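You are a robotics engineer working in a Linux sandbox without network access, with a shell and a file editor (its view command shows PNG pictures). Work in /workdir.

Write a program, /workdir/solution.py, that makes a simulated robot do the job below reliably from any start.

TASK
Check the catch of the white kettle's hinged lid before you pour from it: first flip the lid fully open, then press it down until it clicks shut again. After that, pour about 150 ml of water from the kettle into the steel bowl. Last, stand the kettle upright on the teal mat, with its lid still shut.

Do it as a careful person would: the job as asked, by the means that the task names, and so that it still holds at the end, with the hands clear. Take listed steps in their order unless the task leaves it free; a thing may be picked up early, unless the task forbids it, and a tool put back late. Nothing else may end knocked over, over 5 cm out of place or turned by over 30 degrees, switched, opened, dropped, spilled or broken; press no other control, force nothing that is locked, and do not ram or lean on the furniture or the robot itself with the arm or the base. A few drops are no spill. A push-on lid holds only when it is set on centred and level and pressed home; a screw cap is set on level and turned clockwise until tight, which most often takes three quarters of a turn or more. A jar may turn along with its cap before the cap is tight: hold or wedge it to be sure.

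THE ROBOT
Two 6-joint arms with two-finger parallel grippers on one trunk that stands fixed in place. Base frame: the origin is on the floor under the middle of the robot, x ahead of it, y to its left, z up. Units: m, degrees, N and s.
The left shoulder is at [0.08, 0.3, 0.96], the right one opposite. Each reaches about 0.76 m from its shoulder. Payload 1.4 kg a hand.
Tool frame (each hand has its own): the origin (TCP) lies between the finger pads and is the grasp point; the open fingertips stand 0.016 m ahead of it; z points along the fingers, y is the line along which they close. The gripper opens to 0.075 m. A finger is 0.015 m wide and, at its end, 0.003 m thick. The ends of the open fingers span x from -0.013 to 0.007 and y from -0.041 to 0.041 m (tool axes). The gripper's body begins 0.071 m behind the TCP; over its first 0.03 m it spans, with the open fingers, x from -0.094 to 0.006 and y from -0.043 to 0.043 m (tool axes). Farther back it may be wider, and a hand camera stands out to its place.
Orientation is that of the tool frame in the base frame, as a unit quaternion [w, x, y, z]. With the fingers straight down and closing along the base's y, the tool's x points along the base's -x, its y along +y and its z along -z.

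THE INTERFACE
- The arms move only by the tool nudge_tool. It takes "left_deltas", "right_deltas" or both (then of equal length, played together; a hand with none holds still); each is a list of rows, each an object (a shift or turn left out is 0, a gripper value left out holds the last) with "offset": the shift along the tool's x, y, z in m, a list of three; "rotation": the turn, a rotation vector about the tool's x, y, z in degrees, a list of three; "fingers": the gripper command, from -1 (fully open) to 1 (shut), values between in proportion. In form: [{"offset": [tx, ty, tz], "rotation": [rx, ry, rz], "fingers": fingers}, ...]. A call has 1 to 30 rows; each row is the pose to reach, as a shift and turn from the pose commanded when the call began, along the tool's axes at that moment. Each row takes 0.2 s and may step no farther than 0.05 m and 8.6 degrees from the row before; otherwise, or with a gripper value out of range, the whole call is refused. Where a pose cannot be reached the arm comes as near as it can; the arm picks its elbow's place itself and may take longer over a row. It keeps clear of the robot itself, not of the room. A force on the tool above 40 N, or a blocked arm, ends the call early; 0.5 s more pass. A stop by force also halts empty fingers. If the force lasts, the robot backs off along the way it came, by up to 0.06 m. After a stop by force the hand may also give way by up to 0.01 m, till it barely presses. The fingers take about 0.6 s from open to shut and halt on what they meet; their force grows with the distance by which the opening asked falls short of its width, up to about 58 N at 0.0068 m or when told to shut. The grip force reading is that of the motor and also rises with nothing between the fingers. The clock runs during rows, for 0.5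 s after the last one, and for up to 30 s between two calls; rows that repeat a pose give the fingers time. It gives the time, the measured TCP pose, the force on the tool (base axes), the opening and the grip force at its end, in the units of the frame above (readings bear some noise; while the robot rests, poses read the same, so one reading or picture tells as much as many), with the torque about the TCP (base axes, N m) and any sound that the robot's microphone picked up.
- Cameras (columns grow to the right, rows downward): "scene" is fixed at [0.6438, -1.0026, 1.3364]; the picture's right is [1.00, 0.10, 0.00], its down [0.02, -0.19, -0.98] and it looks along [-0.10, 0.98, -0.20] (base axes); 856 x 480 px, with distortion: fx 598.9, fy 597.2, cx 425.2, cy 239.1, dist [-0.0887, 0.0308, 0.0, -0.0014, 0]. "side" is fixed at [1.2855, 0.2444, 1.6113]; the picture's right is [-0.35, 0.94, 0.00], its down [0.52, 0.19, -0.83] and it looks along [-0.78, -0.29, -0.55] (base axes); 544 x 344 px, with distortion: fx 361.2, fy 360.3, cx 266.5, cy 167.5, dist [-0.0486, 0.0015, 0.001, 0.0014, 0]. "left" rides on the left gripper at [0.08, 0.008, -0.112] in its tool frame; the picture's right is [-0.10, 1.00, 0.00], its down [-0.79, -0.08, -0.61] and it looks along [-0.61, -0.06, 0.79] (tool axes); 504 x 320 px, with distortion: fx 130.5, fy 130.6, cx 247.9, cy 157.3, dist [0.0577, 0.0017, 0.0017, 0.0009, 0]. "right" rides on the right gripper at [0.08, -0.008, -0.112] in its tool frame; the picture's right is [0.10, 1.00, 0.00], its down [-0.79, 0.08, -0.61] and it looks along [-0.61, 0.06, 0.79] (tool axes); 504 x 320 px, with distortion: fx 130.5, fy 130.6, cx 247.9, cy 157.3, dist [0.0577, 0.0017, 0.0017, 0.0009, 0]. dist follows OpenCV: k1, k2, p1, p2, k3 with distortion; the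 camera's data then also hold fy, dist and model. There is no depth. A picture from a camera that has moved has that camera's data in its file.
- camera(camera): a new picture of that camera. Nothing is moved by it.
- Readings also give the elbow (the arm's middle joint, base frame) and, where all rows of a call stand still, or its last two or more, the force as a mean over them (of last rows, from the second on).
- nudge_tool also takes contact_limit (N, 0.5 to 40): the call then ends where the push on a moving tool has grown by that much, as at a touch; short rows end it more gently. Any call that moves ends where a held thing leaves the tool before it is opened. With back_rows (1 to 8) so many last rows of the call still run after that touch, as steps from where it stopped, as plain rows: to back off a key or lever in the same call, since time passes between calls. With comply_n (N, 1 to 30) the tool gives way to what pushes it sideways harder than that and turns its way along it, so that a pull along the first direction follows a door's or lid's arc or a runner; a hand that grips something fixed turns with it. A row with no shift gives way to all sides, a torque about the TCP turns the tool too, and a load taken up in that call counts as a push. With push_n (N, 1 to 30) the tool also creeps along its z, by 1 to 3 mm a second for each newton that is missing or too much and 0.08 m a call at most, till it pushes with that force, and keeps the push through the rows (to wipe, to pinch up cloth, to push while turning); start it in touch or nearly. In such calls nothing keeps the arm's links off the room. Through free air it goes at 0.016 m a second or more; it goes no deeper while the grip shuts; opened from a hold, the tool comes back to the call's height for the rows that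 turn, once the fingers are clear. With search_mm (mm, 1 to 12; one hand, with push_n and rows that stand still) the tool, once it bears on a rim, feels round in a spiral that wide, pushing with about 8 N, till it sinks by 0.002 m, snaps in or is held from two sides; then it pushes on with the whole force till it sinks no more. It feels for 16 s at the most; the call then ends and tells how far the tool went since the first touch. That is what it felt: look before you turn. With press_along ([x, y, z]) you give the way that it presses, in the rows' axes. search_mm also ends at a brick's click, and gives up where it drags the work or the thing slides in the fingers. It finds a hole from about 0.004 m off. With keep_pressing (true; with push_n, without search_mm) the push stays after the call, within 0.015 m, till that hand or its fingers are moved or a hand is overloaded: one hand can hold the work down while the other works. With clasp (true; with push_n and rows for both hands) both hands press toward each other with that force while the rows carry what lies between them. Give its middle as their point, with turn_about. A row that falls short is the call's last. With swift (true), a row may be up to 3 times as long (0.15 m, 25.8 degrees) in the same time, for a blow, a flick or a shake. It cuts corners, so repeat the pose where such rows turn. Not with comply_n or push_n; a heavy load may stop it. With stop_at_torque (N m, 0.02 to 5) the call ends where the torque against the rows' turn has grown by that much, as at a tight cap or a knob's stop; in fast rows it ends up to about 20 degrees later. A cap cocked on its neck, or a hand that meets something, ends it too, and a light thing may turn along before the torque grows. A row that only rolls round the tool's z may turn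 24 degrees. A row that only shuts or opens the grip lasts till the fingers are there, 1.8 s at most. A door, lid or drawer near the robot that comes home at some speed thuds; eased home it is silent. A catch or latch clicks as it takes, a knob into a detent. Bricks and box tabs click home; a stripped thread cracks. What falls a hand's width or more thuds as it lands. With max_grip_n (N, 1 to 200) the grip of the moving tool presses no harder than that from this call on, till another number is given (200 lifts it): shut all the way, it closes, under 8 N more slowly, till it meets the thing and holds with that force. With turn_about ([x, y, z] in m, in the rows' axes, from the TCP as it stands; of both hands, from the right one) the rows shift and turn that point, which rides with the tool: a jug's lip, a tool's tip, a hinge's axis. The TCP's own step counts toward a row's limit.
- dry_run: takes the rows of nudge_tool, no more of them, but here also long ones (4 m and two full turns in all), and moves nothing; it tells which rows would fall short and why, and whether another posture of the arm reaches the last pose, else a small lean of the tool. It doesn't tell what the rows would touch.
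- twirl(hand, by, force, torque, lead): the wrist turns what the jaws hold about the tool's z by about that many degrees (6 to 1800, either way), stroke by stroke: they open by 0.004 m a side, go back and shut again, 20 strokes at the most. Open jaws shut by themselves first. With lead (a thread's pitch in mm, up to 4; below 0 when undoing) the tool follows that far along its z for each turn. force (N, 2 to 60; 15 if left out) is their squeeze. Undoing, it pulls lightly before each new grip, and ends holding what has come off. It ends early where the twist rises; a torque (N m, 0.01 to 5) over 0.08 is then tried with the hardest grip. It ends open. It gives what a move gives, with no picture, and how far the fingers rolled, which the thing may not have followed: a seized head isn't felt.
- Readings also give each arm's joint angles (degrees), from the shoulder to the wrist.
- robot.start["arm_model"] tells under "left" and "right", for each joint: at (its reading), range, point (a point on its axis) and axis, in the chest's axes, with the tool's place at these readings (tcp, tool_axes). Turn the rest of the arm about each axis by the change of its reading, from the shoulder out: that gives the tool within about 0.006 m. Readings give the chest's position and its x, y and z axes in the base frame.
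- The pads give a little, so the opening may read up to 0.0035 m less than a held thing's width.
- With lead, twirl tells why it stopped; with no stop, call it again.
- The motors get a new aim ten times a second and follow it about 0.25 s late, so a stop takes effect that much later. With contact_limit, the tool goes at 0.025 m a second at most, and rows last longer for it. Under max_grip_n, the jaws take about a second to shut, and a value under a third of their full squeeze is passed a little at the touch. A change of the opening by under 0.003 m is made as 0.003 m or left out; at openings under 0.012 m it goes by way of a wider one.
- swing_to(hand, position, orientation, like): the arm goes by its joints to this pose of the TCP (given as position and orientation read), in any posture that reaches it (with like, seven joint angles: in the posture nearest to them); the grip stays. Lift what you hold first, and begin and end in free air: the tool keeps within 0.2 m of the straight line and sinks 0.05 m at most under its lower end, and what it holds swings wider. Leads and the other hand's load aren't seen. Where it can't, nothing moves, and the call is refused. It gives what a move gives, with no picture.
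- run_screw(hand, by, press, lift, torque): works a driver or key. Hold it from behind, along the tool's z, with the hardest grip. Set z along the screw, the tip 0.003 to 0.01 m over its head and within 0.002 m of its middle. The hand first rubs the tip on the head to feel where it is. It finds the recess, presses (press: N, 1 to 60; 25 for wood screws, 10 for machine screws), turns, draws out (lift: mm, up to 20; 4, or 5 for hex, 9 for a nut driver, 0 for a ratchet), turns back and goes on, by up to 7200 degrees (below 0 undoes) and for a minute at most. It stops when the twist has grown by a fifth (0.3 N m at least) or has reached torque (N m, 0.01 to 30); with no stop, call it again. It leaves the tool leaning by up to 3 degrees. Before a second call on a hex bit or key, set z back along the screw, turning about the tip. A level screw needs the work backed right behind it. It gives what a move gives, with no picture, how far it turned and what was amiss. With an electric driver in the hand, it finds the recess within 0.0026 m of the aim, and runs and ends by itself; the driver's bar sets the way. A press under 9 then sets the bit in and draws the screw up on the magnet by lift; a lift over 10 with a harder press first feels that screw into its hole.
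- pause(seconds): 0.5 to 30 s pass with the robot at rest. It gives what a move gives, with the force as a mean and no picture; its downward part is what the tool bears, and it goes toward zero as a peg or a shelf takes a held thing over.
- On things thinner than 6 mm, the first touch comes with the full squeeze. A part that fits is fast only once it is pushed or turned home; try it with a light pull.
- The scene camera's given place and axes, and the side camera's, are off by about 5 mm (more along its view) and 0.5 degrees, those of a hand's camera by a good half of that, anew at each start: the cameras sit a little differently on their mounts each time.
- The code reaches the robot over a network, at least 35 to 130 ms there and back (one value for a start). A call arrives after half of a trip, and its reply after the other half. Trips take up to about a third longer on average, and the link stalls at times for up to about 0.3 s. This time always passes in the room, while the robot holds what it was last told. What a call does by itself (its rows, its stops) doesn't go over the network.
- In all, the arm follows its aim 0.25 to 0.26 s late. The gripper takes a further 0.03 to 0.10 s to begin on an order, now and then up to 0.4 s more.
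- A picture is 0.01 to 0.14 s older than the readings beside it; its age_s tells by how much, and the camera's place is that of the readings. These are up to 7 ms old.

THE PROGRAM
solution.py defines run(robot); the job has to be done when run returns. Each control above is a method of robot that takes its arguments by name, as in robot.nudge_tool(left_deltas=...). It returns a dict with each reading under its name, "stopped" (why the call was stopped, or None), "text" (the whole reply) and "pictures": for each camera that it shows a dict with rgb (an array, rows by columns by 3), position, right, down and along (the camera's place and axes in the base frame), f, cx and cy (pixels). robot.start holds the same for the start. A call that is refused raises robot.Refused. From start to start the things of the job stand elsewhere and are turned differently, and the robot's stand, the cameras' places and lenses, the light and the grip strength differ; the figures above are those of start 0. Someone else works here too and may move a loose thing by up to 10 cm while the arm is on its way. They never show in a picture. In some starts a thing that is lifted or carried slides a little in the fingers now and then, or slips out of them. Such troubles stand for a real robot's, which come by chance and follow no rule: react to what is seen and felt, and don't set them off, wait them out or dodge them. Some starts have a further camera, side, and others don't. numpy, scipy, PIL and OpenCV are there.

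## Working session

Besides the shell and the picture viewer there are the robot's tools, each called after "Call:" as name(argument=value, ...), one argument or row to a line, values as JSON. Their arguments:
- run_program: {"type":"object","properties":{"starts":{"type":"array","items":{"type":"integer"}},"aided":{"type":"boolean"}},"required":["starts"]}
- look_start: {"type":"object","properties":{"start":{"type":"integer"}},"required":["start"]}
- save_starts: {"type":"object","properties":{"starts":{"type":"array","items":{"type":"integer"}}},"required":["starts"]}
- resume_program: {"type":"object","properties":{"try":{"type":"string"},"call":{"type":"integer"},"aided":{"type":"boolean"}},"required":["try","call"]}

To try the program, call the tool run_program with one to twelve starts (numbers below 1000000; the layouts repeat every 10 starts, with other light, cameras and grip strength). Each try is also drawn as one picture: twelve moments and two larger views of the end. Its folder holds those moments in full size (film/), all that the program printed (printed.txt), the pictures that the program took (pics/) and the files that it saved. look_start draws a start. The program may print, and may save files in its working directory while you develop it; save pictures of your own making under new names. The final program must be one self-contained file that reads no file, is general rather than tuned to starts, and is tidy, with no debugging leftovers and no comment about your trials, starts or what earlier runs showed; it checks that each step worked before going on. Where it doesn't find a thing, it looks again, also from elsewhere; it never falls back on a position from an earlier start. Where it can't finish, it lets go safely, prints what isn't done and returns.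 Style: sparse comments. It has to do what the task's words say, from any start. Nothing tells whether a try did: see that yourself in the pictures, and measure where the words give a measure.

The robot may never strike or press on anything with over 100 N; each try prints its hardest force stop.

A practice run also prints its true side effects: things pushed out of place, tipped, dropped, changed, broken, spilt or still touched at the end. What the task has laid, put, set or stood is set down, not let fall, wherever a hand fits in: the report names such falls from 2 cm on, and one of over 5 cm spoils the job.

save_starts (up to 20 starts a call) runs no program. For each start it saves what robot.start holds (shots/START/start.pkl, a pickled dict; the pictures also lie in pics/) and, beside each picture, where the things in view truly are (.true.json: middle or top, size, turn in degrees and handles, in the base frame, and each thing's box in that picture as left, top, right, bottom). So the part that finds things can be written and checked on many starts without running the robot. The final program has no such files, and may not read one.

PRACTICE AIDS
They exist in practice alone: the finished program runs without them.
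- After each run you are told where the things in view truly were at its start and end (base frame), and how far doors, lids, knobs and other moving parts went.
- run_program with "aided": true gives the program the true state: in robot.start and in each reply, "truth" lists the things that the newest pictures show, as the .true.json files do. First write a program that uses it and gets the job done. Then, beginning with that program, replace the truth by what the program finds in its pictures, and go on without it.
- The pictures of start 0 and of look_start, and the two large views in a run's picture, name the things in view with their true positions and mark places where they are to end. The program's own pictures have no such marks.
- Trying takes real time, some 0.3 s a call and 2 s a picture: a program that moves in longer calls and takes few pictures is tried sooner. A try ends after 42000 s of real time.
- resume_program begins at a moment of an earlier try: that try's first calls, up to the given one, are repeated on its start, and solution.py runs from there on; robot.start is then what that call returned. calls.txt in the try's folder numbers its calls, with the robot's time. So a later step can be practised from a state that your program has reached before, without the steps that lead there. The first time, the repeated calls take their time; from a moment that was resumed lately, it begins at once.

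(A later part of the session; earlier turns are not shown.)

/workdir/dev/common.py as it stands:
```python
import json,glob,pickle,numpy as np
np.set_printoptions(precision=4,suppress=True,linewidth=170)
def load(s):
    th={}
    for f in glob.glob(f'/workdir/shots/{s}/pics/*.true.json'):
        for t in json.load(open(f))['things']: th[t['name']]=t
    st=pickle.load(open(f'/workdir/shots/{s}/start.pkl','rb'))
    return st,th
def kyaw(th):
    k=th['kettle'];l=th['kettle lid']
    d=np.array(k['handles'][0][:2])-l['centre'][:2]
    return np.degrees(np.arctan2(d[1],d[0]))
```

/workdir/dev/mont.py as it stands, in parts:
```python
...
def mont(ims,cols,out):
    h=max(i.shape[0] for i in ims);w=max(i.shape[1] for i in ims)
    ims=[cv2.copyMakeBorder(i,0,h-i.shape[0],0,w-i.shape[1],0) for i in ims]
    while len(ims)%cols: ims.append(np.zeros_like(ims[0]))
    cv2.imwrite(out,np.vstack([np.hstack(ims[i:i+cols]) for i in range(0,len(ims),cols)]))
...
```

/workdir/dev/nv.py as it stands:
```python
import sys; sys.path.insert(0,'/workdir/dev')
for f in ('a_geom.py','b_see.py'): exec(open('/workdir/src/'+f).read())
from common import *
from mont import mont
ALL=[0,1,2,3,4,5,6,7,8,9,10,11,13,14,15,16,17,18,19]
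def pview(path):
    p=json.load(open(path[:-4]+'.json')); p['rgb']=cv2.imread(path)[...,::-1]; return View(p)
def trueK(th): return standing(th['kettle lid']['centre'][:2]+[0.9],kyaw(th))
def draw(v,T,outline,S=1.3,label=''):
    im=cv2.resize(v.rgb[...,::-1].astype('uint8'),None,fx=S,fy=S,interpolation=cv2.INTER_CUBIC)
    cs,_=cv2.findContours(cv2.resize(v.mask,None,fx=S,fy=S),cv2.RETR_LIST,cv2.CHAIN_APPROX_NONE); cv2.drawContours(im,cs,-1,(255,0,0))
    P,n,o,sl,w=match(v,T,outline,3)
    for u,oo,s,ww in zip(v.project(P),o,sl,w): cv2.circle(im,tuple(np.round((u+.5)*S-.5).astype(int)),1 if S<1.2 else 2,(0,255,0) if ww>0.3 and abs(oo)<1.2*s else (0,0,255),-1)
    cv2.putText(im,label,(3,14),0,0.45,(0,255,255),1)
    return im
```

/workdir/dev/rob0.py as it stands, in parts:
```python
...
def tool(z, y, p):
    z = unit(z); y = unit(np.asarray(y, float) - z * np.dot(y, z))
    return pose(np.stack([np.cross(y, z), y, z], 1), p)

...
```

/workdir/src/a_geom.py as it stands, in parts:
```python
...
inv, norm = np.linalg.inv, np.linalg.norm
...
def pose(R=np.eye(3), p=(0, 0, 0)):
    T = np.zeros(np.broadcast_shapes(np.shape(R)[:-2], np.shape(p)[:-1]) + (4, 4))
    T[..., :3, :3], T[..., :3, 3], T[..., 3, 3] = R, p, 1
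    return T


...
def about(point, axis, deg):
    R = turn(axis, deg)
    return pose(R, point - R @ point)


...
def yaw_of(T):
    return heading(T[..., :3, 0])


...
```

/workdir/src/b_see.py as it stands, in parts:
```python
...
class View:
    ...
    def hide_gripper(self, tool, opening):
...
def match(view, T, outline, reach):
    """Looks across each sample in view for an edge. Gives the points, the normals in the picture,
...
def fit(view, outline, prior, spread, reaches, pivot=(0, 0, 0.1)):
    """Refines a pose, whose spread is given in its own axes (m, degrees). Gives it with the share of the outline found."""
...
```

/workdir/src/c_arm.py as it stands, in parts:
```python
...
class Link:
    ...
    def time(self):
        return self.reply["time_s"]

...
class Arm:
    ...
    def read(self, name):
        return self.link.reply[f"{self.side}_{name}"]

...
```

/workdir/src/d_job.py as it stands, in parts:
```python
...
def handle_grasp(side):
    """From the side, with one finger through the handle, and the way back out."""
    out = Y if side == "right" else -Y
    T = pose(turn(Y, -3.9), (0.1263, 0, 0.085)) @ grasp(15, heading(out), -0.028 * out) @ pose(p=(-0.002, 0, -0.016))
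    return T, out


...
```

Call:
run_program(
  starts=[160,161,162,163,164,165,166,167,168,169,172,173],
  aided=true,
)

```text
start 160: the program ran to its end; ended at 272 s after 295 calls; force stops 0; side effects: none; picture: runs/041_start160/film.png
truly, at the start (base frame, m): kettle lid middle [0.467, 0.134, 1.099], turned to -0.0 degrees (shut 0.0, open 82.0); kettle middle [0.495, 0.133, 0.998], turned -3.0 degrees; steel mixing bowl middle [0.498, -0.248, 0.962], turned 97.0 degrees; silicone mat middle [0.749, 0.045, 0.903], turned 90.0 degrees; silicone spatula middle [0.468, -0.531, 0.906], turned -90.0 degrees; kettle switch middle [0.515, 0.035, 0.922], turned to -0.0 degrees (shut 0.0, open 14.0); medium glass beaker middle [0.701, 0.24, 0.947], turned -102.0 degrees; rinsing beaker middle [0.724, 0.367, 0.963], turned -82.0 degrees; cream jar lid middle [0.665, -0.55, 0.949], turned -80.0 degrees
truly, at the end (base frame, m): kettle lid middle [0.742, 0.039, 1.105], turned to -0.0 degrees (shut 0.0, open 82.0); kettle middle [0.718, 0.026, 1.004], turned -150.0 degrees; steel mixing bowl middle [0.498, -0.248, 0.962], turned 97.0 degrees; silicone mat middle [0.749, 0.045, 0.903], turned 90.0 degrees; silicone spatula middle [0.468, -0.531, 0.906], turned -90.0 degrees
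truly, parts that move: kettle lid turns from 0 (shut) to 82 (open) degrees: -0 at the start, -0 to 82 on the way, -0 at the end; kettle switch turns from 0 (shut) to 14 (open) degrees: -0 at the start, -0 to -0 on the way, 0 at the end; blender run button slides from 0 (shut) to 3 (open) mm: -0 at the start, -0 to -0 on the way, -0 at the end; blender speed switch slides from 0 (shut) to 13 (open) mm: 0 at the start, 0 to 0 on the way, 0 at the end
[ 182.0   426 #186] WEIGH [11.87 11.09 11.36 11.32 11.36 11.25 11.27 11.41] 11.33

start 161: the program ran to its end; ended at 311 s after 354 calls; force stops 0; side effects: none; picture: runs/041_start161/film.png
truly, at the start (base frame, m): kettle lid middle [0.472, 0.164, 1.099], turned to -0.0 degrees (shut 0.0, open 82.0); kettle middle [0.491, 0.144, 0.998], turned -45.0 degrees; steel mixing bowl middle [0.498, -0.234, 0.962], turned -78.0 degrees; silicone mat middle [0.7, 0.044, 0.903], turned -90.0 degrees; silicone spatula middle [0.468, -0.531, 0.906], turned -90.0 degrees; kettle switch middle [0.44, 0.058, 0.922], turned to -0.0 degrees (shut 0.0, open 14.0); medium glass beaker middle [0.701, 0.223, 0.947], turned -102.0 degrees; rinsing beaker middle [0.724, 0.35, 0.963], turned -82.0 degrees; cream jar lid middle [0.665, -0.55, 0.949], turned -80.0 degrees
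truly, at the end (base frame, m): kettle lid middle [0.691, 0.041, 1.105], turned to -0.0 degrees (shut 0.0, open 82.0); kettle middle [0.664, 0.034, 1.004], turned -164.0 degrees; steel mixing bowl middle [0.498, -0.234, 0.962], turned -78.0 degrees; silicone mat middle [0.7, 0.044, 0.903], turned -90.0 degrees; silicone spatula middle [0.468, -0.531, 0.906], turned -90.0 degrees
truly, parts that move: kettle lid turns from 0 (shut) to 82 (open) degrees: -0 at the start, -0 to 82 on the way, -0 at the end; kettle switch turns from 0 (shut) to 14 (open) degrees: -0 at the start, -0 to -0 on the way, 0 at the end
Trying again: the handle is not between the fingers.
Trying again: the kettle has slipped in the fingers.
[ 227.6   845 #251] WEIGH [11.52 11.03 11.23 11.04 11.29 11.20 11.37 11.29] 11.24

start 162: the simulator could not run this start; take another

start 163: the program ran to its end; ended at 176 s after 216 calls; force stops 0; side effects: none; picture: runs/041_start163/film.png
truly, at the start (base frame, m): kettle lid middle [0.448, 0.152, 1.099], turned to -0.0 degrees (shut 0.0, open 82.0); kettle middle [0.42, 0.159, 0.998], turned 167.0 degrees; steel mixing bowl middle [0.582, -0.218, 0.962], turned 85.0 degrees; silicone mat middle [0.743, 0.044, 0.903], turned -3.0 degrees; kettle switch middle [0.419, 0.259, 0.922], turned to -0.0 degrees (shut 0.0, open 14.0); silicone spatula middle [0.468, -0.531, 0.906], turned -90.0 degrees; medium glass beaker middle [0.701, 0.248, 0.947], turned -102.0 degrees; rinsing beaker middle [0.724, 0.375, 0.963], turned -82.0 degrees; cream jar lid middle [0.665, -0.55, 0.949], turned -80.0 degrees
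truly, at the end (base frame, m): kettle lid middle [0.737, 0.036, 1.105], turned to -0.0 degrees (shut 0.0, open 82.0); kettle middle [0.712, 0.023, 1.004], turned -152.0 degrees; steel mixing bowl middle [0.582, -0.218, 0.962], turned 85.0 degrees; silicone mat middle [0.743, 0.044, 0.903], turned -3.0 degrees; silicone spatula middle [0.468, -0.531, 0.906], turned -90.0 degrees
truly, parts that move: kettle lid turns from 0 (shut) to 82 (open) degrees: -0 at the start, -0 to 82 on the way, -0 at the end; kettle switch turns from 0 (shut) to 14 (open) degrees: -0 at the start, -0 to -0 on the way, 0 at the end; blender run button slides from 0 (shut) to 3 (open) mm: -0 at the start, -0 to -0 on the way, -0 at the end; blender speed switch slides from 0 (shut) to 13 (open) mm: 0 at the start, 0 to 0 on the way, 0 at the end
[  95.9   256 #115] WEIGH [11.50 10.97 11.28 11.15 11.03 11.14 11.03 11.06] 11.12

start 164: the program ran to its end; ended at 160 s after 185 calls; force stops 0; side effects: none; picture: runs/041_start164/film.png
truly, at the start (base frame, m): kettle lid middle [0.493, 0.021, 1.099], turned to -0.0 degrees (shut 0.0, open 82.0); kettle middle [0.484, -0.006, 0.998], turned -109.0 degrees; steel mixing bowl middle [0.51, -0.353, 0.962], turned 2.0 degrees; silicone mat middle [0.7, -0.058, 0.903], turned -90.0 degrees; silicone spatula middle [0.468, -0.631, 0.906], turned -90.0 degrees; kettle switch middle [0.384, 0.004, 0.922], turned to -0.0 degrees (shut 0.0, open 14.0); rinsing beaker middle [0.724, 0.248, 0.963], turned -82.0 degrees; medium glass beaker middle [0.701, 0.121, 0.947], turned -102.0 degrees
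truly, at the end (base frame, m): kettle lid middle [0.689, -0.059, 1.105], turned to -0.0 degrees (shut 0.0, open 82.0); kettle middle [0.67, -0.038, 1.004], turned 133.0 degrees; steel mixing bowl middle [0.51, -0.353, 0.962], turned 2.0 degrees; silicone mat middle [0.7, -0.058, 0.903], turned -90.0 degrees; silicone spatula middle [0.468, -0.631, 0.906], turned -90.0 degrees
truly, parts that move: kettle lid turns from 0 (shut) to 82 (open) degrees: -0 at the start, -0 to 82 on the way, -0 at the end; kettle switch turns from 0 (shut) to 14 (open) degrees: -0 at the start, -0 to -0 on the way, 0 at the end
[ 126.3   322 #142] WEIGH [11.83 11.27 11.55 11.43 11.14 11.29 11.22 11.26] 11.31

start 165: the program ran to its end; ended at 286 s after 312 calls; force stops 0; side effects: none; picture: runs/041_start165/film.png
truly, at the start (base frame, m): kettle lid middle [0.439, 0.095, 1.099], turned to -0.0 degrees (shut 0.0, open 82.0); kettle middle [0.433, 0.123, 0.998], turned 103.0 degrees; steel mixing bowl middle [0.455, -0.21, 0.962], turned -177.0 degrees; silicone mat middle [0.716, -0.019, 0.903], turned 9.0 degrees; kettle switch middle [0.522, 0.168, 0.922], turned to -0.0 degrees (shut 0.0, open 14.0); silicone spatula middle [0.468, -0.581, 0.906], turned -90.0 degrees; medium glass beaker middle [0.701, 0.188, 0.947], turned -102.0 degrees; rinsing beaker middle [0.724, 0.315, 0.963], turned -82.0 degrees
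truly, at the end (base frame, m): kettle lid middle [0.716, -0.019, 1.105], turned to -0.0 degrees (shut 0.0, open 82.0); kettle middle [0.689, -0.029, 1.004], turned -160.0 degrees; steel mixing bowl middle [0.455, -0.21, 0.962], turned -177.0 degrees; silicone mat middle [0.716, -0.019, 0.903], turned 9.0 degrees; silicone spatula middle [0.468, -0.581, 0.906], turned -90.0 degrees
truly, parts that move: kettle lid turns from 0 (shut) to 82 (open) degrees: -0 at the start, -0 to 82 on the way, -0 at the end; kettle switch turns from 0 (shut) to 14 (open) degrees: -0 at the start, -0 to -0 on the way, 0 at the end
Trying again: the handle is not between the fingers.
[ 194.9   417 #204] WEIGH [11.76 11.27 11.29 11.43 11.10 11.43 11.15 11.13] 11.25

start 166: the program ran to its end; ended at 196 s after 238 calls; force stops 0; side effects: none; picture: runs/041_start166/film.png
truly, at the start (base frame, m): kettle lid middle [0.543, 0.227, 1.099], turned to -0.0 degrees (shut 0.0, open 82.0); kettle middle [0.542, 0.199, 0.998], turned -90.0 degrees; steel mixing bowl middle [0.478, -0.252, 0.962], turned -101.0 degrees; silicone mat middle [0.754, 0.14, 0.903], turned -175.0 degrees; kettle switch middle [0.446, 0.174, 0.922], turned to -0.0 degrees (shut 0.0, open 14.0); silicone spatula middle [0.468, -0.581, 0.906], turned -90.0 degrees; medium glass beaker middle [0.701, 0.315, 0.947], turned -102.0 degrees; rinsing beaker middle [0.724, 0.442, 0.963], turned -82.0 degrees
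truly, at the end (base frame, m): kettle lid middle [0.746, 0.134, 1.105], turned to -0.0 degrees (shut 0.0, open 82.0); kettle middle [0.726, 0.115, 1.004], turned -136.0 degrees; steel mixing bowl middle [0.478, -0.252, 0.962], turned -101.0 degrees; silicone mat middle [0.754, 0.14, 0.903], turned -175.0 degrees; silicone spatula middle [0.468, -0.581, 0.906], turned -90.0 degrees
truly, parts that move: kettle lid turns from 0 (shut) to 82 (open) degrees: -0 at the start, -0 to 82 on the way, -0 at the end; kettle switch turns from 0 (shut) to 14 (open) degrees: -0 at the start, -0 to -0 on the way, 0 at the end
[ 115.8   303 #136] WEIGH [11.26 11.00 10.85 11.15 11.01 11.46 11.03 11.26] 11.13

start 167: the program ran to its end; ended at 191 s after 230 calls; force stops 0; side effects: none; picture: runs/041_start167/film.png
truly, at the start (base frame, m): kettle lid middle [0.424, 0.178, 1.099], turned to -0.0 degrees (shut 0.0, open 82.0); kettle middle [0.417, 0.15, 0.998], turned -102.0 degrees; steel mixing bowl middle [0.461, -0.22, 0.962], turned -34.0 degrees; silicone mat middle [0.709, 0.119, 0.903], turned -155.0 degrees; kettle switch middle [0.318, 0.148, 0.922], turned to -0.0 degrees (shut 0.0, open 14.0); silicone spatula middle [0.468, -0.581, 0.906], turned -90.0 degrees; medium glass beaker middle [0.701, 0.312, 0.947], turned -102.0 degrees; rinsing beaker middle [0.724, 0.439, 0.963], turned -82.0 degrees
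truly, at the end (base frame, m): kettle lid middle [0.702, 0.115, 1.105], turned to -0.0 degrees (shut 0.0, open 82.0); kettle middle [0.678, 0.1, 1.004], turned -146.0 degrees; steel mixing bowl middle [0.461, -0.22, 0.962], turned -34.0 degrees; silicone mat middle [0.709, 0.119, 0.903], turned -155.0 degrees; silicone spatula middle [0.468, -0.581, 0.906], turned -90.0 degrees
truly, parts that move: kettle lid turns from 0 (shut) to 82 (open) degrees: -0 at the start, -0 to 82 on the way, -0 at the end; kettle switch turns from 0 (shut) to 14 (open) degrees: -0 at the start, -0 to -0 on the way, 0 at the end
[ 112.6   293 #130] WEIGH [12.20 11.50 11.60 11.48 11.40 11.29 11.21 11.47] 11.41

start 168: the program ran to its end; ended at 273 s after 280 calls; force stops 0; side effects: none; picture: runs/041_start168/film.png
truly, at the start (base frame, m): kettle lid middle [0.459, 0.247, 1.099], turned to -0.0 degrees (shut 0.0, open 82.0); kettle middle [0.455, 0.219, 0.998], turned -97.0 degrees; steel mixing bowl middle [0.561, -0.165, 0.962], turned 1.0 degrees; silicone mat middle [0.734, 0.19, 0.903], turned -23.0 degrees; kettle switch middle [0.357, 0.206, 0.922], turned to -0.0 degrees (shut 0.0, open 14.0); silicone spatula middle [0.468, -0.481, 0.906], turned -90.0 degrees; medium glass beaker middle [0.654, 0.379, 0.947], turned -102.0 degrees; cream jar lid middle [0.665, -0.5, 0.949], turned -80.0 degrees; cream jar middle [0.665, -0.5, 0.926], turned -80.0 degrees; cream jar lid middle [0.645, -0.625, 0.949], turned -60.0 degrees
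truly, at the end (base frame, m): kettle lid middle [0.728, 0.182, 1.105], turned to -0.0 degrees (shut 0.0, open 82.0); kettle middle [0.708, 0.162, 1.004], turned -134.0 degrees; steel mixing bowl middle [0.561, -0.165, 0.962], turned 1.0 degrees; silicone mat middle [0.734, 0.19, 0.903], turned -23.0 degrees; silicone spatula middle [0.468, -0.481, 0.906], turned -90.0 degrees
truly, parts that move: kettle lid turns from 0 (shut) to 82 (open) degrees: -0 at the start, -0 to 82 on the way, -0 at the end; kettle switch turns from 0 (shut) to 14 (open) degrees: -0 at the start, -0 to -0 on the way, 0 at the end
[ 126.3   329 #139] WEIGH [11.45 10.86 11.27 10.75 10.95 10.88 10.86 10.87] 10.93
Trying again: the handle is not between the fingers.

start 169: the program ran to its end; ended at 203 s after 230 calls; force stops 0; side effects: none; picture: runs/041_start169/film.png
truly, at the start (base frame, m): kettle lid middle [0.5, 0.165, 1.099], turned to -0.0 degrees (shut 0.0, open 82.0); kettle middle [0.476, 0.151, 0.998], turned -150.0 degrees; steel mixing bowl middle [0.647, -0.166, 0.962], turned 154.0 degrees; silicone mat middle [0.7, 0.171, 0.903], turned -90.0 degrees; kettle switch middle [0.406, 0.222, 0.922], turned to -0.0 degrees (shut 0.0, open 14.0); silicone spatula middle [0.468, -0.581, 0.906], turned -90.0 degrees; medium glass beaker middle [0.701, 0.35, 0.947], turned -102.0 degrees
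truly, at the end (base frame, m): kettle lid middle [0.694, 0.167, 1.105], turned to -0.0 degrees (shut 0.0, open 82.0); kettle middle [0.668, 0.155, 1.004], turned -156.0 degrees; steel mixing bowl middle [0.647, -0.166, 0.962], turned 154.0 degrees; silicone mat middle [0.7, 0.171, 0.903], turned -90.0 degrees; silicone spatula middle [0.468, -0.581, 0.906], turned -90.0 degrees
truly, parts that move: kettle lid turns from 0 (shut) to 82 (open) degrees: -0 at the start, -0 to 82 on the way, -0 at the end; kettle switch turns from 0 (shut) to 14 (open) degrees: -0 at the start, -0 to -0 on the way, 0 at the end
[ 119.4   301 #132] WEIGH [10.75 10.60 10.40 10.92 10.16 10.60 10.06 10.73] 10.48

start 172: the simulator could not run this start; take another

start 173: the program ran to its end; ended at 209 s after 241 calls; force stops 0; side effects: none; picture: runs/041_start173/film.png
truly, at the start (base frame, m): kettle lid middle [0.448, 0.152, 1.099], turned to -0.0 degrees (shut 0.0, open 82.0); kettle middle [0.42, 0.159, 0.998], turned 167.0 degrees; steel mixing bowl middle [0.582, -0.218, 0.962], turned 85.0 degrees; silicone mat middle [0.743, 0.044, 0.903], turned -3.0 degrees; kettle switch middle [0.419, 0.259, 0.922], turned to -0.0 degrees (shut 0.0, open 14.0); silicone spatula middle [0.468, -0.531, 0.906], turned -90.0 degrees; medium glass beaker middle [0.701, 0.248, 0.947], turned -102.0 degrees; rinsing beaker middle [0.724, 0.375, 0.963], turned -82.0 degrees; cream jar lid middle [0.665, -0.55, 0.949], turned -80.0 degrees
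truly, at the end (base frame, m): kettle lid middle [0.737, 0.036, 1.105], turned to -0.0 degrees (shut 0.0, open 82.0); kettle middle [0.713, 0.023, 1.004], turned -151.0 degrees; steel mixing bowl middle [0.582, -0.218, 0.962], turned 85.0 degrees; silicone mat middle [0.743, 0.044, 0.903], turned -3.0 degrees; silicone spatula middle [0.468, -0.531, 0.906], turned -90.0 degrees
truly, parts that move: kettle lid turns from 0 (shut) to 82 (open) degrees: -0 at the start, -0 to 82 on the way, -0 at the end; kettle switch turns from 0 (shut) to 14 (open) degrees: -0 at the start, -0 to -0 on the way, 0 at the end; blender run button slides from 0 (shut) to 3 (open) mm: -0 at the start, -0 to -0 on the way, -0 at the end
Trying again: the kettle has slid in the fingers.
[ 134.9   318 #154] WEIGH [11.24 11.21 10.95 10.96 11.02 11.10 11.08 10.94] 11.01
```

```bash
cd /workdir/runs; for s in 161 165 168 173; do echo "=== $s"; grep -n -B14 -A12 "Trying again" 041_start$s/log.txt | grep -v "   mount\|     go " | cut -c1-230; done
```

```text
=== 161
97-[ 117.1   276 #125] >> swing_to ['heard: click']
100-[ 118.5   279 #127] pressed gaps 0.0227 0.0209 errL [ 3. -2.  1.] errR [3. 2. 0.] F [0. 0. 0.] [0. 0. 0.]  lid -0.0 [0.465, 0.176, 1.099] yaw 162.0 tilt 0 foot 0.9
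102-[ 121.5   287 #130] == withdraw gaps 0.0487 0.0209
103-[ 124.1   292 #131] == check_lid gaps 0.0487 0.0209
104-[ 124.1   293 #132]   grip r 0.71 0.0209 held [ 0.126 -0.011  0.091] [ 0.02 -0.96 -0.27] com [ 0.0059 -0.1181 -0.0103] K [0.466 0.182 0.900] up [ 0.01 -0.01  1.00] W 11  lid -0.0 [0.465, 0.176, 1.099] yaw 162.0 tilt 0 foot 0.9
107-[ 129.8   303 #139] TROUBLE in look_at_grip the handle is not between the fingers best 0  lid -0.0 [0.465, 0.176, 1.099] yaw 162.0 tilt 0 foot 0.9
108-[ 129.8   303 #139] TROUBLE in check_grip the handle is not between the fingers best 0  lid -0.0 [0.465, 0.176, 1.099] yaw 162.0 tilt 0 foot 0.9
109-[ 129.8   303 #139] TROUBLE in lift the handle is not between the fingers best 0  lid -0.0 [0.465, 0.176, 1.099] yaw 162.0 tilt 0 foot 0.9
110-[ 129.8   303 #139] TROUBLE in pour the handle is not between the fingers best 0  lid -0.0 [0.465, 0.176, 1.099] yaw 162.0 tilt 0 foot 0.9
111:Trying again: the handle is not between the fingers.
112-[ 129.8   303 #139] == come_back gaps 0.0487 0.0377
113-[ 129.8   303 #139] TROUBLE in look_at_grip the handle is not between the fingers best 0  lid -0.0 [0.465, 0.176, 1.099] yaw 162.0 tilt 0 foot 0.9
114-[ 130.6   305 #141] over [0.459 0.179 0.900] carried [0.467 0.178 0.951]  lid -0.0 [0.467, 0.212, 1.111] yaw 170.0 tilt 14 foot 0.899
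115-[ 130.6   305 #141] == bring_over gaps 0.0487 0.0216
119-[ 137.7   318 #149] == set_down gaps 0.0487 0.0216
120-[ 137.7   318 #149] == put_aside gaps 0.0487 0.0216
121-[ 137.7   318 #149] == withdraw gaps 0.0487 0.0216
123-[ 142.4   325 #153] == withdraw gaps 0.0487 0.0484
--
135-[ 158.6   344 #166]   sight r 0.73 K [0.464 0.172 0.901] yaw 144 up [0.01 0.01] tool [ 0.126 -0.009  0.088]  lid -0.0 [0.459, 0.179, 1.099] yaw 148.0 tilt 0 foot 0.9
136-[ 161.5   349 #170]   grip r 0.61 0.0207 held [ 0.126 -0.012  0.089] [ 0.03 -0.96 -0.28] com [ 0.0051 -0.1185 -0.0121] K [0.459 0.181 0.901] up [ 0.01 -0.02  1.00] W 11  lid -0.0 [0.46, 0.18, 1.099] yaw 148.0 tilt 0 foot 0.9
137-[ 161.5   349 #170] calibrated [ 0.9  0.2 -0.0 -0.0 -0.7 -0.9]
138-[ 161.5   349 #170] == take_handle gaps 0.0487 0.0207
139-[ 161.5   349 #171]   grip r 0.64 0.0207 held [ 0.126 -0.010  0.089] [ 0.03 -0.96 -0.28] com [ 0.0050 -0.1186 -0.0117] K [0.458 0.182 0.900] up [ 0.00 -0.01  1.00] W 11  lid -0.0 [0.46, 0.18, 1.099] yaw 148.0 tilt 0 foot 0.9
142-[ 167.4   361 #179]   grip r 0.6 0.0209 held [ 0.126 -0.009  0.089] [ 0.04 -0.96 -0.28] com [ 0.0076 -0.1184 -0.0110] K [0.459 0.182 0.943] up [0.02 0.00 1.00] W 11  lid -0.0 [0.464, 0.185, 1.136] yaw 148.0 tilt 2 foot 0.934
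143-[ 167.4   361 #179] == lift gaps 0.0487 0.0209
144-[ 169.9   422 #184] find bowl [ 0.496 -0.236  0.900] [0.72 0.43] [[0.498, -0.234, 0.962]]
145-[ 169.9   443 #185] TROUBLE in look_at_grip the kettle has slipped in the fingers best 0.32  lid -0.0 [0.451, 0.221, 1.188] yaw 172.0 tilt 21 foot 0.966
146-[ 169.9   443 #185] TROUBLE in check_grip the kettle has slipped in the fingers best 0.32  lid -0.0 [0.451, 0.221, 1.188] yaw 172.0 tilt 21 foot 0.966
147-[ 169.9   443 #185] TROUBLE in pour the kettle has slipped in the fingers best 0.32  lid -0.0 [0.451, 0.221, 1.188] yaw 172.0 tilt 21 foot 0.966
148:Trying again: the kettle has slipped in the fingers.
149-[ 169.9   443 #185] == come_back gaps 0.0487 0.022
150-[ 169.9   452 #186] TROUBLE in look_at_grip the kettle has slipped in the fingers best 0.31  lid -0.0 [0.451, 0.221, 1.188] yaw 172.0 tilt 21 foot 0.966
151-[ 174.1   523 #190] over [0.456 0.183 0.900] carried [0.455 0.180 0.965]  lid -0.0 [0.478, 0.253, 1.112] yaw 172.0 tilt 18 foot 0.892
152-[ 174.1   523 #190] == bring_over gaps 0.0487 0.0218
156-[ 180.3   680 #197] == set_down gaps 0.0487 0.0218
157-[ 180.3   680 #197] == put_aside gaps 0.0487 0.0218
158-[ 180.3   680 #197] == withdraw gaps 0.0487 0.0218
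160-[ 185.2   772 #201] == withdraw gaps 0.0487 0.0489
=== 165
95-[ 120.5   289 #117]   sight r 0.76 K [0.429 0.103 0.910] yaw 129 up [ 0.06 -0.15] tool [0.124 0.033 0.092]  lid -0.0 [0.446, 0.092, 1.099] yaw 133.0 tilt 0 foot 0.9
97-[ 125.1   297 #123]   sight r 0.68 K [0.427 0.106 0.908] yaw 127 up [ 0.07 -0.15] tool [ 0.124 -0.008  0.090]  lid -0.0 [0.446, 0.093, 1.099] yaw 132.0 tilt 0 foot 0.9
98-[ 127.5   303 #126]   grip r 0.66 0.0211 held [ 0.127 -0.011  0.093] [ 0.03 -0.96 -0.27] com [ 0.0071 -0.1190 -0.0113] K [0.444 0.092 0.902] up [ 0.00 -0.01  1.00] W 11  lid -0.0 [0.447, 0.095, 1.099] yaw 130.0 tilt 0 foot 0.9
99-[ 127.5   303 #126] calibrated [ 0.6  2.2 -0.2  0.5 -1.4 -8.3]
100-[ 127.5   303 #126] == take_handle gaps 0.0486 0.0211
101-[ 127.5   304 #127]   grip r 0.65 0.0211 held [ 0.127 -0.009  0.092] [ 0.05 -0.96 -0.27] com [ 0.0067 -0.1190 -0.0110] K [0.439 0.101 0.902] up [-0.00 -0.01  1.00] W 11  lid -0.0 [0.447, 0.095, 1.099] yaw 130.0 tilt 0 foot 0.9
104-[ 133.8   317 #134] TROUBLE in look_at_grip the handle is not between the fingers best 0  lid -0.0 [0.447, 0.095, 1.099] yaw 130.0 tilt 0 foot 0.9
105-[ 133.8   317 #134] TROUBLE in check_grip the handle is not between the fingers best 0  lid -0.0 [0.447, 0.095, 1.099] yaw 130.0 tilt 0 foot 0.9
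106-[ 133.8   317 #134] TROUBLE in lift the handle is not between the fingers best 0  lid -0.0 [0.447, 0.095, 1.099] yaw 130.0 tilt 0 foot 0.9
107-[ 133.8   317 #134] TROUBLE in pour the handle is not between the fingers best 0  lid -0.0 [0.447, 0.095, 1.099] yaw 130.0 tilt 0 foot 0.9
108:Trying again: the handle is not between the fingers.
109-[ 133.8   317 #134] == come_back gaps 0.0486 0.0346
110-[ 133.8   317 #134] TROUBLE in look_at_grip the handle is not between the fingers best 0  lid -0.0 [0.447, 0.095, 1.099] yaw 130.0 tilt 0 foot 0.9
111-[ 135.6   322 #137] over [0.441 0.104 0.900] carried [0.445 0.109 0.950]  lid -0.0 [0.465, 0.126, 1.109] yaw 145.0 tilt 11 foot 0.897
112-[ 135.6   322 #137] == bring_over gaps 0.0486 0.0216
116-[ 142.3   334 #144] == set_down gaps 0.0486 0.0216
117-[ 142.3   334 #144] == put_aside gaps 0.0486 0.0216
118-[ 142.3   334 #144] == withdraw gaps 0.0486 0.0216
120-[ 147.2   340 #148] == withdraw gaps 0.0486 0.0486
=== 168
122-[ 175.0   405 #195]   sight l 0.69 K [0.432 0.242 0.891] yaw -148 up [0.06 0.05] tool [ 0.123 -0.039  0.097]  lid -0.0 [0.433, 0.247, 1.099] yaw -150.0 tilt 0 foot 0.9
124-[ 176.5   407 #197]   sight l 0.62 K [0.432 0.244 0.888] yaw -147 up [0.07 0.03] tool [0.126 0.010 0.095]  lid -0.0 [0.433, 0.246, 1.099] yaw -149.0 tilt 0 foot 0.9
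125-[ 178.8   410 #200]   grip l 0.55 0.0209 held [0.127 0.011 0.091] [ 0.03  0.97 -0.26] com [ 0.0084  0.1193 -0.0115] K [0.432 0.245 0.886] up [0.08 0.04 1.00] W 11  lid -0.0 [0.432, 0.245, 1.099] yaw -148.0 tilt 0 foot 0.9
126-[ 178.8   410 #200] calibrated [ 0.4 -1.9  0.5  0.4  0.1 -3.9]
127-[ 178.8   410 #200] == take_handle gaps 0.0209 0.0485
128-[ 178.8   411 #201]   grip l 0.54 0.0209 held [0.127 0.010 0.090] [ 0.04  0.96 -0.28] com [ 0.0085  0.1191 -0.0122] K [0.439 0.246 0.900] up [-0.01  0.03  1.00] W 11  lid -0.0 [0.432, 0.245, 1.099] yaw -148.0 tilt 0 foot 0.9
131-[ 184.9   424 #208] TROUBLE in look_at_grip the handle is not between the fingers best 0  lid -0.0 [0.432, 0.245, 1.099] yaw -148.0 tilt 0 foot 0.9
132-[ 184.9   424 #208] TROUBLE in check_grip the handle is not between the fingers best 0  lid -0.0 [0.432, 0.245, 1.099] yaw -148.0 tilt 0 foot 0.9
133-[ 184.9   424 #208] TROUBLE in lift the handle is not between the fingers best 0  lid -0.0 [0.432, 0.245, 1.099] yaw -148.0 tilt 0 foot 0.9
134-[ 184.9   424 #208] TROUBLE in pass_to the handle is not between the fingers best 0  lid -0.0 [0.432, 0.245, 1.099] yaw -148.0 tilt 0 foot 0.9
135-[ 184.9   424 #208] TROUBLE in stand_on_mat the handle is not between the fingers best 0  lid -0.0 [0.432, 0.245, 1.099] yaw -148.0 tilt 0 foot 0.9
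136:Trying again: the handle is not between the fingers.
137-[ 184.9   424 #208] == come_back gaps 0.0348 0.0485
138-[ 184.9   424 #208] TROUBLE in look_at_grip the handle is not between the fingers best 0  lid -0.0 [0.432, 0.245, 1.099] yaw -148.0 tilt 0 foot 0.9
139-[ 185.8   435 #210] over [0.433 0.246 0.900] carried [0.467 0.247 1.007]  lid -0.0 [0.471, 0.137, 1.109] yaw 179.0 tilt 30 foot 0.888
140-[ 185.8   435 #210] == bring_over gaps 0.0226 0.0485
144-[ 192.3   557 #217] == set_down gaps 0.0223 0.0485
145-[ 192.3   557 #217] == put_aside gaps 0.0223 0.0485
147-[ 196.8   584 #220] == withdraw gaps 0.0485 0.0485
148-[ 214.9   604 #223] == withdraw gaps 0.0485 0.0485
=== 173
61-[  67.0   174 #73] >> swing_to ['heard: click']
64-[  68.4   179 #75] pressed gaps 0.0227 0.0208 errL [ 7. -0.  3.] errR [ 8. -2. -1.] F [0. 0. 0.] [0. 0. 0.]  lid -0.0 [0.455, 0.151, 1.099] yaw 165.0 tilt 0 foot 0.9
66-[  71.5   187 #78] == withdraw gaps 0.0486 0.0208
67-[  74.1   193 #79] == check_lid gaps 0.0486 0.0208
68-[  74.1   194 #80]   grip r 0.73 0.0208 held [ 0.125 -0.011  0.090] [ 0.02 -0.97 -0.25] com [ 0.0037 -0.1169 -0.0105] K [0.453 0.153 0.900] up [-0.00 -0.02  1.00] W 11  lid -0.0 [0.455, 0.151, 1.099] yaw 165.0 tilt 0 foot 0.9
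71-[  80.0   211 #88]   grip r 0.68 0.0216 held [ 0.123 -0.006  0.120] [-0.04 -1.00 -0.05] com [ 0.0328 -0.1169  0.0009] K [0.451 0.141 0.923] up [0.04 0.18 0.98] W 11  lid -0.0 [0.457, 0.181, 1.111] yaw 170.0 tilt 12 foot 0.899
72-[  80.0   211 #88] TROUBLE in check_grip the kettle has slid in the fingers best 0.68  lid -0.0 [0.457, 0.181, 1.111] yaw 170.0 tilt 12 foot 0.899
73-[  80.0   211 #88] TROUBLE in lift the kettle has slid in the fingers best 0.68  lid -0.0 [0.457, 0.181, 1.111] yaw 170.0 tilt 12 foot 0.899
74-[  80.0   211 #88] TROUBLE in pour the kettle has slid in the fingers best 0.68  lid -0.0 [0.457, 0.181, 1.111] yaw 170.0 tilt 12 foot 0.899
75:Trying again: the kettle has slid in the fingers.
76-[  80.0   211 #88] == come_back gaps 0.0486 0.0216
77-[  80.0   213 #89]   grip r 0.73 0.0216 held [ 0.122 -0.007  0.120] [-0.05 -1.00 -0.04] com [ 0.0330 -0.1167  0.0004] K [0.451 0.140 0.923] up [0.04 0.19 0.98] W 11  lid -0.0 [0.457, 0.181, 1.111] yaw 170.0 tilt 12 foot 0.9
78-[  82.2   218 #92] over [0.448 0.155 0.900] carried [0.453 0.160 0.943]  lid -0.0 [0.447, 0.165, 1.135] yaw 168.0 tilt 1 foot 0.935
79-[  82.2   218 #92] == bring_over gaps 0.0486 0.0216
83-[  89.6   235 #100] == set_down gaps 0.0486 0.0216
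84-[  89.6   235 #100] == put_aside gaps 0.0486 0.0216
85-[  89.6   235 #100] == withdraw gaps 0.0486 0.0216
87-[  94.4   244 #104] == withdraw gaps 0.0486 0.0486
```

```bash
cd /workdir/runs; ls 041_start161/pics | grep png | sed -n '30,90p' | tr '\n' ' '; echo; sed -n '132,146p;172,200p' 041_start161/calls.txt | cut -c1-200; echo; sed -n '200,222p' 041_start168/calls.txt | cut -c1-200; ls 041_start168/pics | grep png | sed -n '50,90p' | tr '\n' ' '; sed -n '128,147p' 041_start168/log.txt | cut -c1-200; cat ../dev/mont.py
```

```text
090_right.png 091_left.png 094_left.png 097_left.png 099_left.png 101_left.png 106_left.png 131_scene.png 134_scene.png 136_scene.png 143_scene.png 148_right.png 158_scene.png 174_scene.png 175_side.png 177_right.png 181_right.png 183_right.png 186_right.png 190_right.png 191_right.png 200_right.png 204_scene.png 205_side.png 206_right.png 207_right.png 211_scene.png 225_scene.png 226_side.png 228_right.png 231_right.png 235_right.png 238_right.png 240_right.png 241_right.png 249_right.png 254_scene.png 255_side.png 256_right.png 264_scene.png 265_side.png 266_right.png 276_right.png 287_scene.png 288_side.png 289_right.png 300_scene.png 313_scene.png 314_side.png 332_left.png 334_left.png 337_left.png 339_left.png 344_left.png 345_left.png 354_left.png 355_left.png 365_scene.png 366_scene.png 367_side.png 375_scene.png 
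132 124.1 s camera
133 125.0 s swing_to
134 125.8 s swing_to
135 126.6 s swing_to
136 127.4 s swing_to
137 128.2 s swing_to
138 129.0 s swing_to
139 129.8 s swing_to
140 130.6 s swing_to
141 130.7 s camera
142 131.5 s swing_to
143 132.3 s swing_to
144 133.1 s swing_to
145 133.9 s swing_to
146 134.7 s swing_to
172 162.5 s swing_to
173 163.3 s swing_to
174 164.1 s swing_to
175 164.9 s swing_to
176 165.7 s swing_to
177 166.6 s swing_to
178 167.4 s swing_to
179 167.4 s camera
180 168.3 s swing_to
181 169.1 s swing_to
182 169.9 s swing_to
183 170.0 s camera
184 170.1 s camera
185 170.9 s camera
186 171.3 s camera
187 172.4 s swing_to
188 173.3 s swing_to
189 174.1 s swing_to
190 174.2 s camera
191 175.0 s swing_to
192 175.8 s swing_to
193 176.6 s swing_to
194 177.4 s swing_to
195 178.2 s swing_to
196 178.9 s swing_to
197 180.3 s nudge_tool
198 181.1 s nudge_tool
199 182.1 s nudge_tool
200 183.3 s nudge_tool

200 178.9 s camera
201 179.0 s camera
202 179.8 s swing_to
203 180.7 s swing_to
204 181.5 s swing_to
205 182.4 s swing_to
206 183.2 s swing_to
207 184.1 s swing_to
208 184.9 s swing_to
209 185.8 s swing_to
210 185.9 s camera
211 186.8 s swing_to
212 187.6 s swing_to
213 188.4 s swing_to
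214 189.3 s swing_to
215 190.1 s swing_to
216 190.9 s swing_to
217 192.3 s nudge_tool
218 193.6 s nudge_tool
219 194.8 s nudge_tool
220 196.8 s nudge_tool
221 203.4 s nudge_tool
222 210.0 s nudge_tool
218_left.png 220_left.png 223_left.png 224_left.png 234_scene.png 251_scene.png 252_side.png 253_scene.png 254_side.png 259_left.png 261_left.png 264_left.png 266_left.png 270_left.png 271_left.png 279_left.png 280_left.png 291_scene.png 292_scene.png 293_side.png 302_scene.png 303_side.png 308_scene.png 309_side.png [ 178.8   411 #201]   grip l 0.54 0.0209 held [0.127 0.010 0.090] [ 0.04  0.96 -0.28] com [ 0.0085  0.1191 -0.0122] K [0.439 0.246 0.900] up [-0.01  0.03  1.00] W 11  lid -0.0 [0.432, 0.245, 1.099] ya
[ 181.5   416 #204]      go l F -8.2 at [0.3413 0.1697 0.9906] err [1. 1. 3.] lag [-0.2  1.7  2.9  9.6  1.1  4.5] 0.0209
[ 184.9   424 #208]      go l F -11.0 at [0.3486 0.1709 1.0560] err [7. 2. 8.] lag [-0.1  2.3  3.8 11.2  1.9  3.8] 0.0348
[ 184.9   424 #208] TROUBLE in look_at_grip the handle is not between the fingers best 0  lid -0.0 [0.432, 0.245, 1.099] yaw -148.0 tilt 0 foot 0.9
[ 184.9   424 #208] TROUBLE in check_grip the handle is not between the fingers best 0  lid -0.0 [0.432, 0.245, 1.099] yaw -148.0 tilt 0 foot 0.9
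[ 184.9   424 #208] TROUBLE in lift the handle is not between the fingers best 0  lid -0.0 [0.432, 0.245, 1.099] yaw -148.0 tilt 0 foot 0.9
[ 184.9   424 #208] TROUBLE in pass_to the handle is not between the fingers best 0  lid -0.0 [0.432, 0.245, 1.099] yaw -148.0 tilt 0 foot 0.9
[ 184.9   424 #208] TROUBLE in stand_on_mat the handle is not between the fingers best 0  lid -0.0 [0.432, 0.245, 1.099] yaw -148.0 tilt 0 foot 0.9
Trying again: the handle is not between the fingers.
[ 184.9   424 #208] == come_back gaps 0.0348 0.0485
[ 184.9   424 #208] TROUBLE in look_at_grip the handle is not between the fingers best 0  lid -0.0 [0.432, 0.245, 1.099] yaw -148.0 tilt 0 foot 0.9
[ 185.8   435 #210] over [0.433 0.246 0.900] carried [0.467 0.247 1.007]  lid -0.0 [0.471, 0.137, 1.109] yaw 179.0 tilt 30 foot 0.888
[ 185.8   435 #210] == bring_over gaps 0.0226 0.0485
[ 187.6   481 #212]      go l F -11.0 at [0.3566 0.1627 1.0622] err [20. -2. 56.] lag [-0.1  0.7  0.5  6.0 -0.4  2.6] 0.0226
[ 190.9   551 #216]      go l F -7.7 at [0.3570 0.1597 1.0559] err [21. -5. 70.] lag [ 0.0 -1.2 -1.1  0.2 -1.7  1.6] 0.0226
[ 192.3   557 #217]      go l F 0.0 at [0.3557 0.1588 1.0488] err [20. -6. 62.] lag [ 0.2 -2.6 -3.3 -9.3 -2.4 -1.7] 0.0223
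[ 192.3   557 #217] == set_down gaps 0.0223 0.0485
[ 192.3   557 #217] == put_aside gaps 0.0223 0.0485
[ 193.6   559 #218]      go l F 0.0 at [0.3534 0.1580 1.0542] err [-2. -1.  5.] lag [-0.1 -0.9  0.4 -1.3 -0.7  0.8] 0.0223
[ 196.8   584 #220] == withdraw gaps 0.0485 0.0485
#!/usr/bin/env python3
# mont.py out cols scale files[:x0,y0,x1,y1]...
import sys,cv2,numpy as np,os
def mont(ims,cols,out):
    h=max(i.shape[0] for i in ims);w=max(i.shape[1] for i in ims)
    ims=[cv2.copyMakeBorder(i,0,h-i.shape[0],0,w-i.shape[1],0) for i in ims]
    while len(ims)%cols: ims.append(np.zeros_like(ims[0]))
    cv2.imwrite(out,np.vstack([np.hstack(ims[i:i+cols]) for i in range(0,len(ims),cols)]))
if __name__=='__main__':
    out,cols,width=sys.argv[1],int(sys.argv[2]),int(sys.argv[3])
    ims=[]
    for f in sys.argv[4:]:
        f,*c=f.split(':');im=cv2.imread(f)
        if c:
            x0,y0,x1,y1=map(int,c[0].split(','));im=im[y0:y1,x0:x1]
        s=width/im.shape[1];im=cv2.resize(im,None,fx=s,fy=s,interpolation=cv2.INTER_CUBIC if s>1 else cv2.INTER_AREA)
        cv2.putText(im,os.path.basename(f)[:-4],(3,14),0,0.45,(0,255,255),1);ims.append(im)
    mont(ims,cols,out)
```

```bash
cd /workdir/runs; python3 ../dev/mont.py /tmp/o.png 3 560 041_start161/pics/204_scene.png:150,60,650,400 041_start161/pics/205_side.png 041_start161/pics/206_right.png 041_start161/pics/211_scene.png:150,60,650,400 041_start168/pics/234_scene.png:150,60,650,400 041_start161/pics/200_right.png
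```

```text
(no output)
```

View /tmp/o.png

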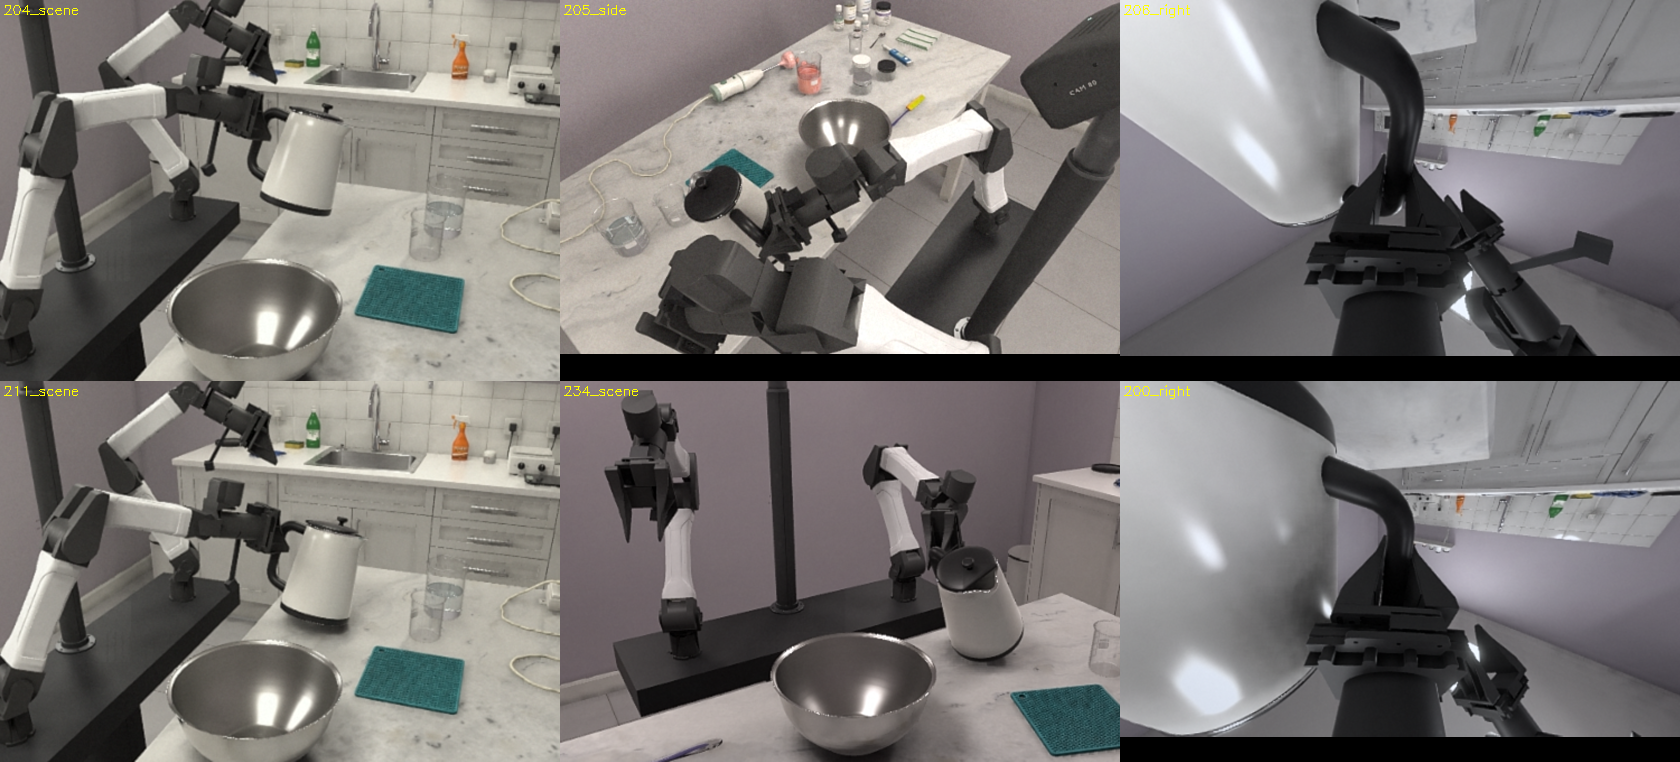

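```bash
cd /workdir/dev; cat > t_slip.py <<'E'
from nv import *
import time
exec(open('/workdir/src/c_arm.py').read()); exec(open('/workdir/src/d_job.py').read())
np.set_printoptions(precision=1,suppress=True,linewidth=200)
def tool_of(v,side):
    j=np.array([[0.10,1,0],[-0.79,0.08,-0.61],[-0.61,0.06,0.79]]) if side=='right' else np.array([[-0.10,1,0],[-0.79,-0.08,-0.61],[-0.61,-0.06,0.79]])
    return v.T@inv(pose(Rotation.from_matrix(j.T).as_matrix(),(0.08,-0.008 if side=='right' else 0.008,-0.112)))
ims=[]
for f in sys.argv[1:]:
    side='right' if 'right' in f else 'left'; v=pview('/workdir/runs/'+f); tool=tool_of(v,side); v.hide_gripper(tool,0.022)
    hold=handle_grasp(side)[0]; pivot=hold[:3,3]; K=tool@inv(hold); R=[]; t0=time.time()
    for d in (0,0.015,0.03,0.045,0.06,0.075):
        for a in (-30,-20,-10,0,10,20,30):
            for b in (0,-15,15):
                S=K@about(pivot,X,a)@about(pivot,Y,b)@pose(p=-d*Z)
                T,s=fit(v,kettle_outline,S,[0.004,0.004,0.015,5,5,8],(16,12,8,6,4,3,3),pivot+d*Z); 
                T,s=fit(v,kettle_outline,T,[0.004,0.004,0.015,5,5,8],(8,6,4,3,3),pivot+d*Z); R.append((s,d,a,b,T))
    R.sort(key=lambda r:-r[0]); print(f,time.time()-t0)
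    for s,d,a,b,T in R[:10]:
        H=inv(T)@tool; print(round(s,2),d,a,b,H[:3,3]*1000,np.degrees(Rotation.from_matrix(hold[:3,:3]@H[:3,:3].T).as_rotvec()),len(match(v,T,kettle_outline,3)[0]),'yaw',round(yaw_of(T)),'tilt',round(np.degrees(np.arccos(T[2,2]))))
    ims.append(draw(v,R[0][4],kettle_outline,1.5))
mont(ims,2,'/tmp/o.png')
E
python3 t_slip.py 041_start161/pics/206_right.png 041_start161/pics/207_right.png; grep -l "slid in\|slipped in\|not between" ../runs/0[2-4]*/log.txt ../runs/02*/printed.txt 2>/dev/null
```

```text
041_start161/pics/206_right.png 4.629881381988525
0.9 0.015 20 0 [118.9  -8.2 122.6] [16.1 -5.6 25.5] 61 yaw 169 tilt 21
0.4 0.045 0 0 [124.1 -16.1 121.3] [ 4.1 -2.3 -3.8] 51 yaw 141 tilt 8
0.4 0.03 0 0 [124.1 -15.7 121.2] [ 3.8 -2.4 -4. ] 51 yaw 141 tilt 8
0.39 0.03 10 0 [124.3 -14.  121.9] [ 9.4 -2.  -4. ] 49 yaw 141 tilt 14
0.39 0.045 10 0 [124.2 -13.8 122. ] [ 9.6 -1.9 -4.1] 49 yaw 141 tilt 14
0.34 0.015 30 0 [119.6  -8.9 108.1] [21.7 -7.4 25.4] 67 yaw 168 tilt 27
0.34 0.03 20 0 [123.5 -11.4 124.6] [17.7 -3.8  4.4] 52 yaw 149 tilt 22
0.32 0.03 0 -15 [125.1 -14.8 118.6] [ 5.2 -6.8  2.9] 56 yaw 147 tilt 11
0.29 0.045 20 0 [124.5 -11.3 124.5] [18.5 -3.  -0.5] 50 yaw 144 tilt 23
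0.26 0.015 0 -15 [129.1 -15.3 114.4] [ -1.5 -10.5  -6.8] 54 yaw 138 tilt 9
041_start161/pics/207_right.png 4.568477630615234
0.4 0.045 0 0 [124.1 -16.2 121.3] [ 4.1 -2.4 -3.6] 51 yaw 142 tilt 8
0.4 0.03 0 0 [124.1 -15.7 121.2] [ 3.8 -2.4 -3.9] 51 yaw 141 tilt 8
0.39 0.015 30 0 [119.4  -8.7 111.9] [21.1 -6.7 25.5] 64 yaw 168 tilt 26
0.39 0.03 10 0 [124.6 -14.2 121.7] [ 9.2 -2.4 -4.6] 49 yaw 141 tilt 14
0.36 0.045 10 0 [124.7 -14.3 122.3] [10.2 -1.9 -4.9] 48 yaw 140 tilt 14
0.29 0.045 20 0 [125.7 -12.8 127.4] [20.5 -2.  -4.1] 48 yaw 141 tilt 25
0.29 0.03 20 0 [125.  -12.  124.5] [17.4 -3.4 -0.7] 50 yaw 144 tilt 22
0.26 0.015 10 -15 [127.  -12.3 117.6] [10.6 -9.7  4.7] 61 yaw 148 tilt 17
0.25 0.03 0 -15 [125.6 -14.6 117.8] [ 2.7 -7.3  1.3] 57 yaw 146 tilt 9
0.25 0.06 20 0 [122.6 -11.2 130.6] [17.3 -2.   1.1] 52 yaw 146 tilt 22
../runs/027_start100/log.txt
../runs/027_start101/log.txt
../runs/027_start110/log.txt
../runs/033_start142/log.txt
../runs/034_start123/log.txt
../runs/038_start126/log.txt
../runs/041_start161/log.txt
../runs/041_start165/log.txt
../runs/041_start168/log.txt
../runs/041_start173/log.txt
../runs/027_start100/printed.txt
../runs/027_start101/printed.txt
../runs/027_start110/printed.txt
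```

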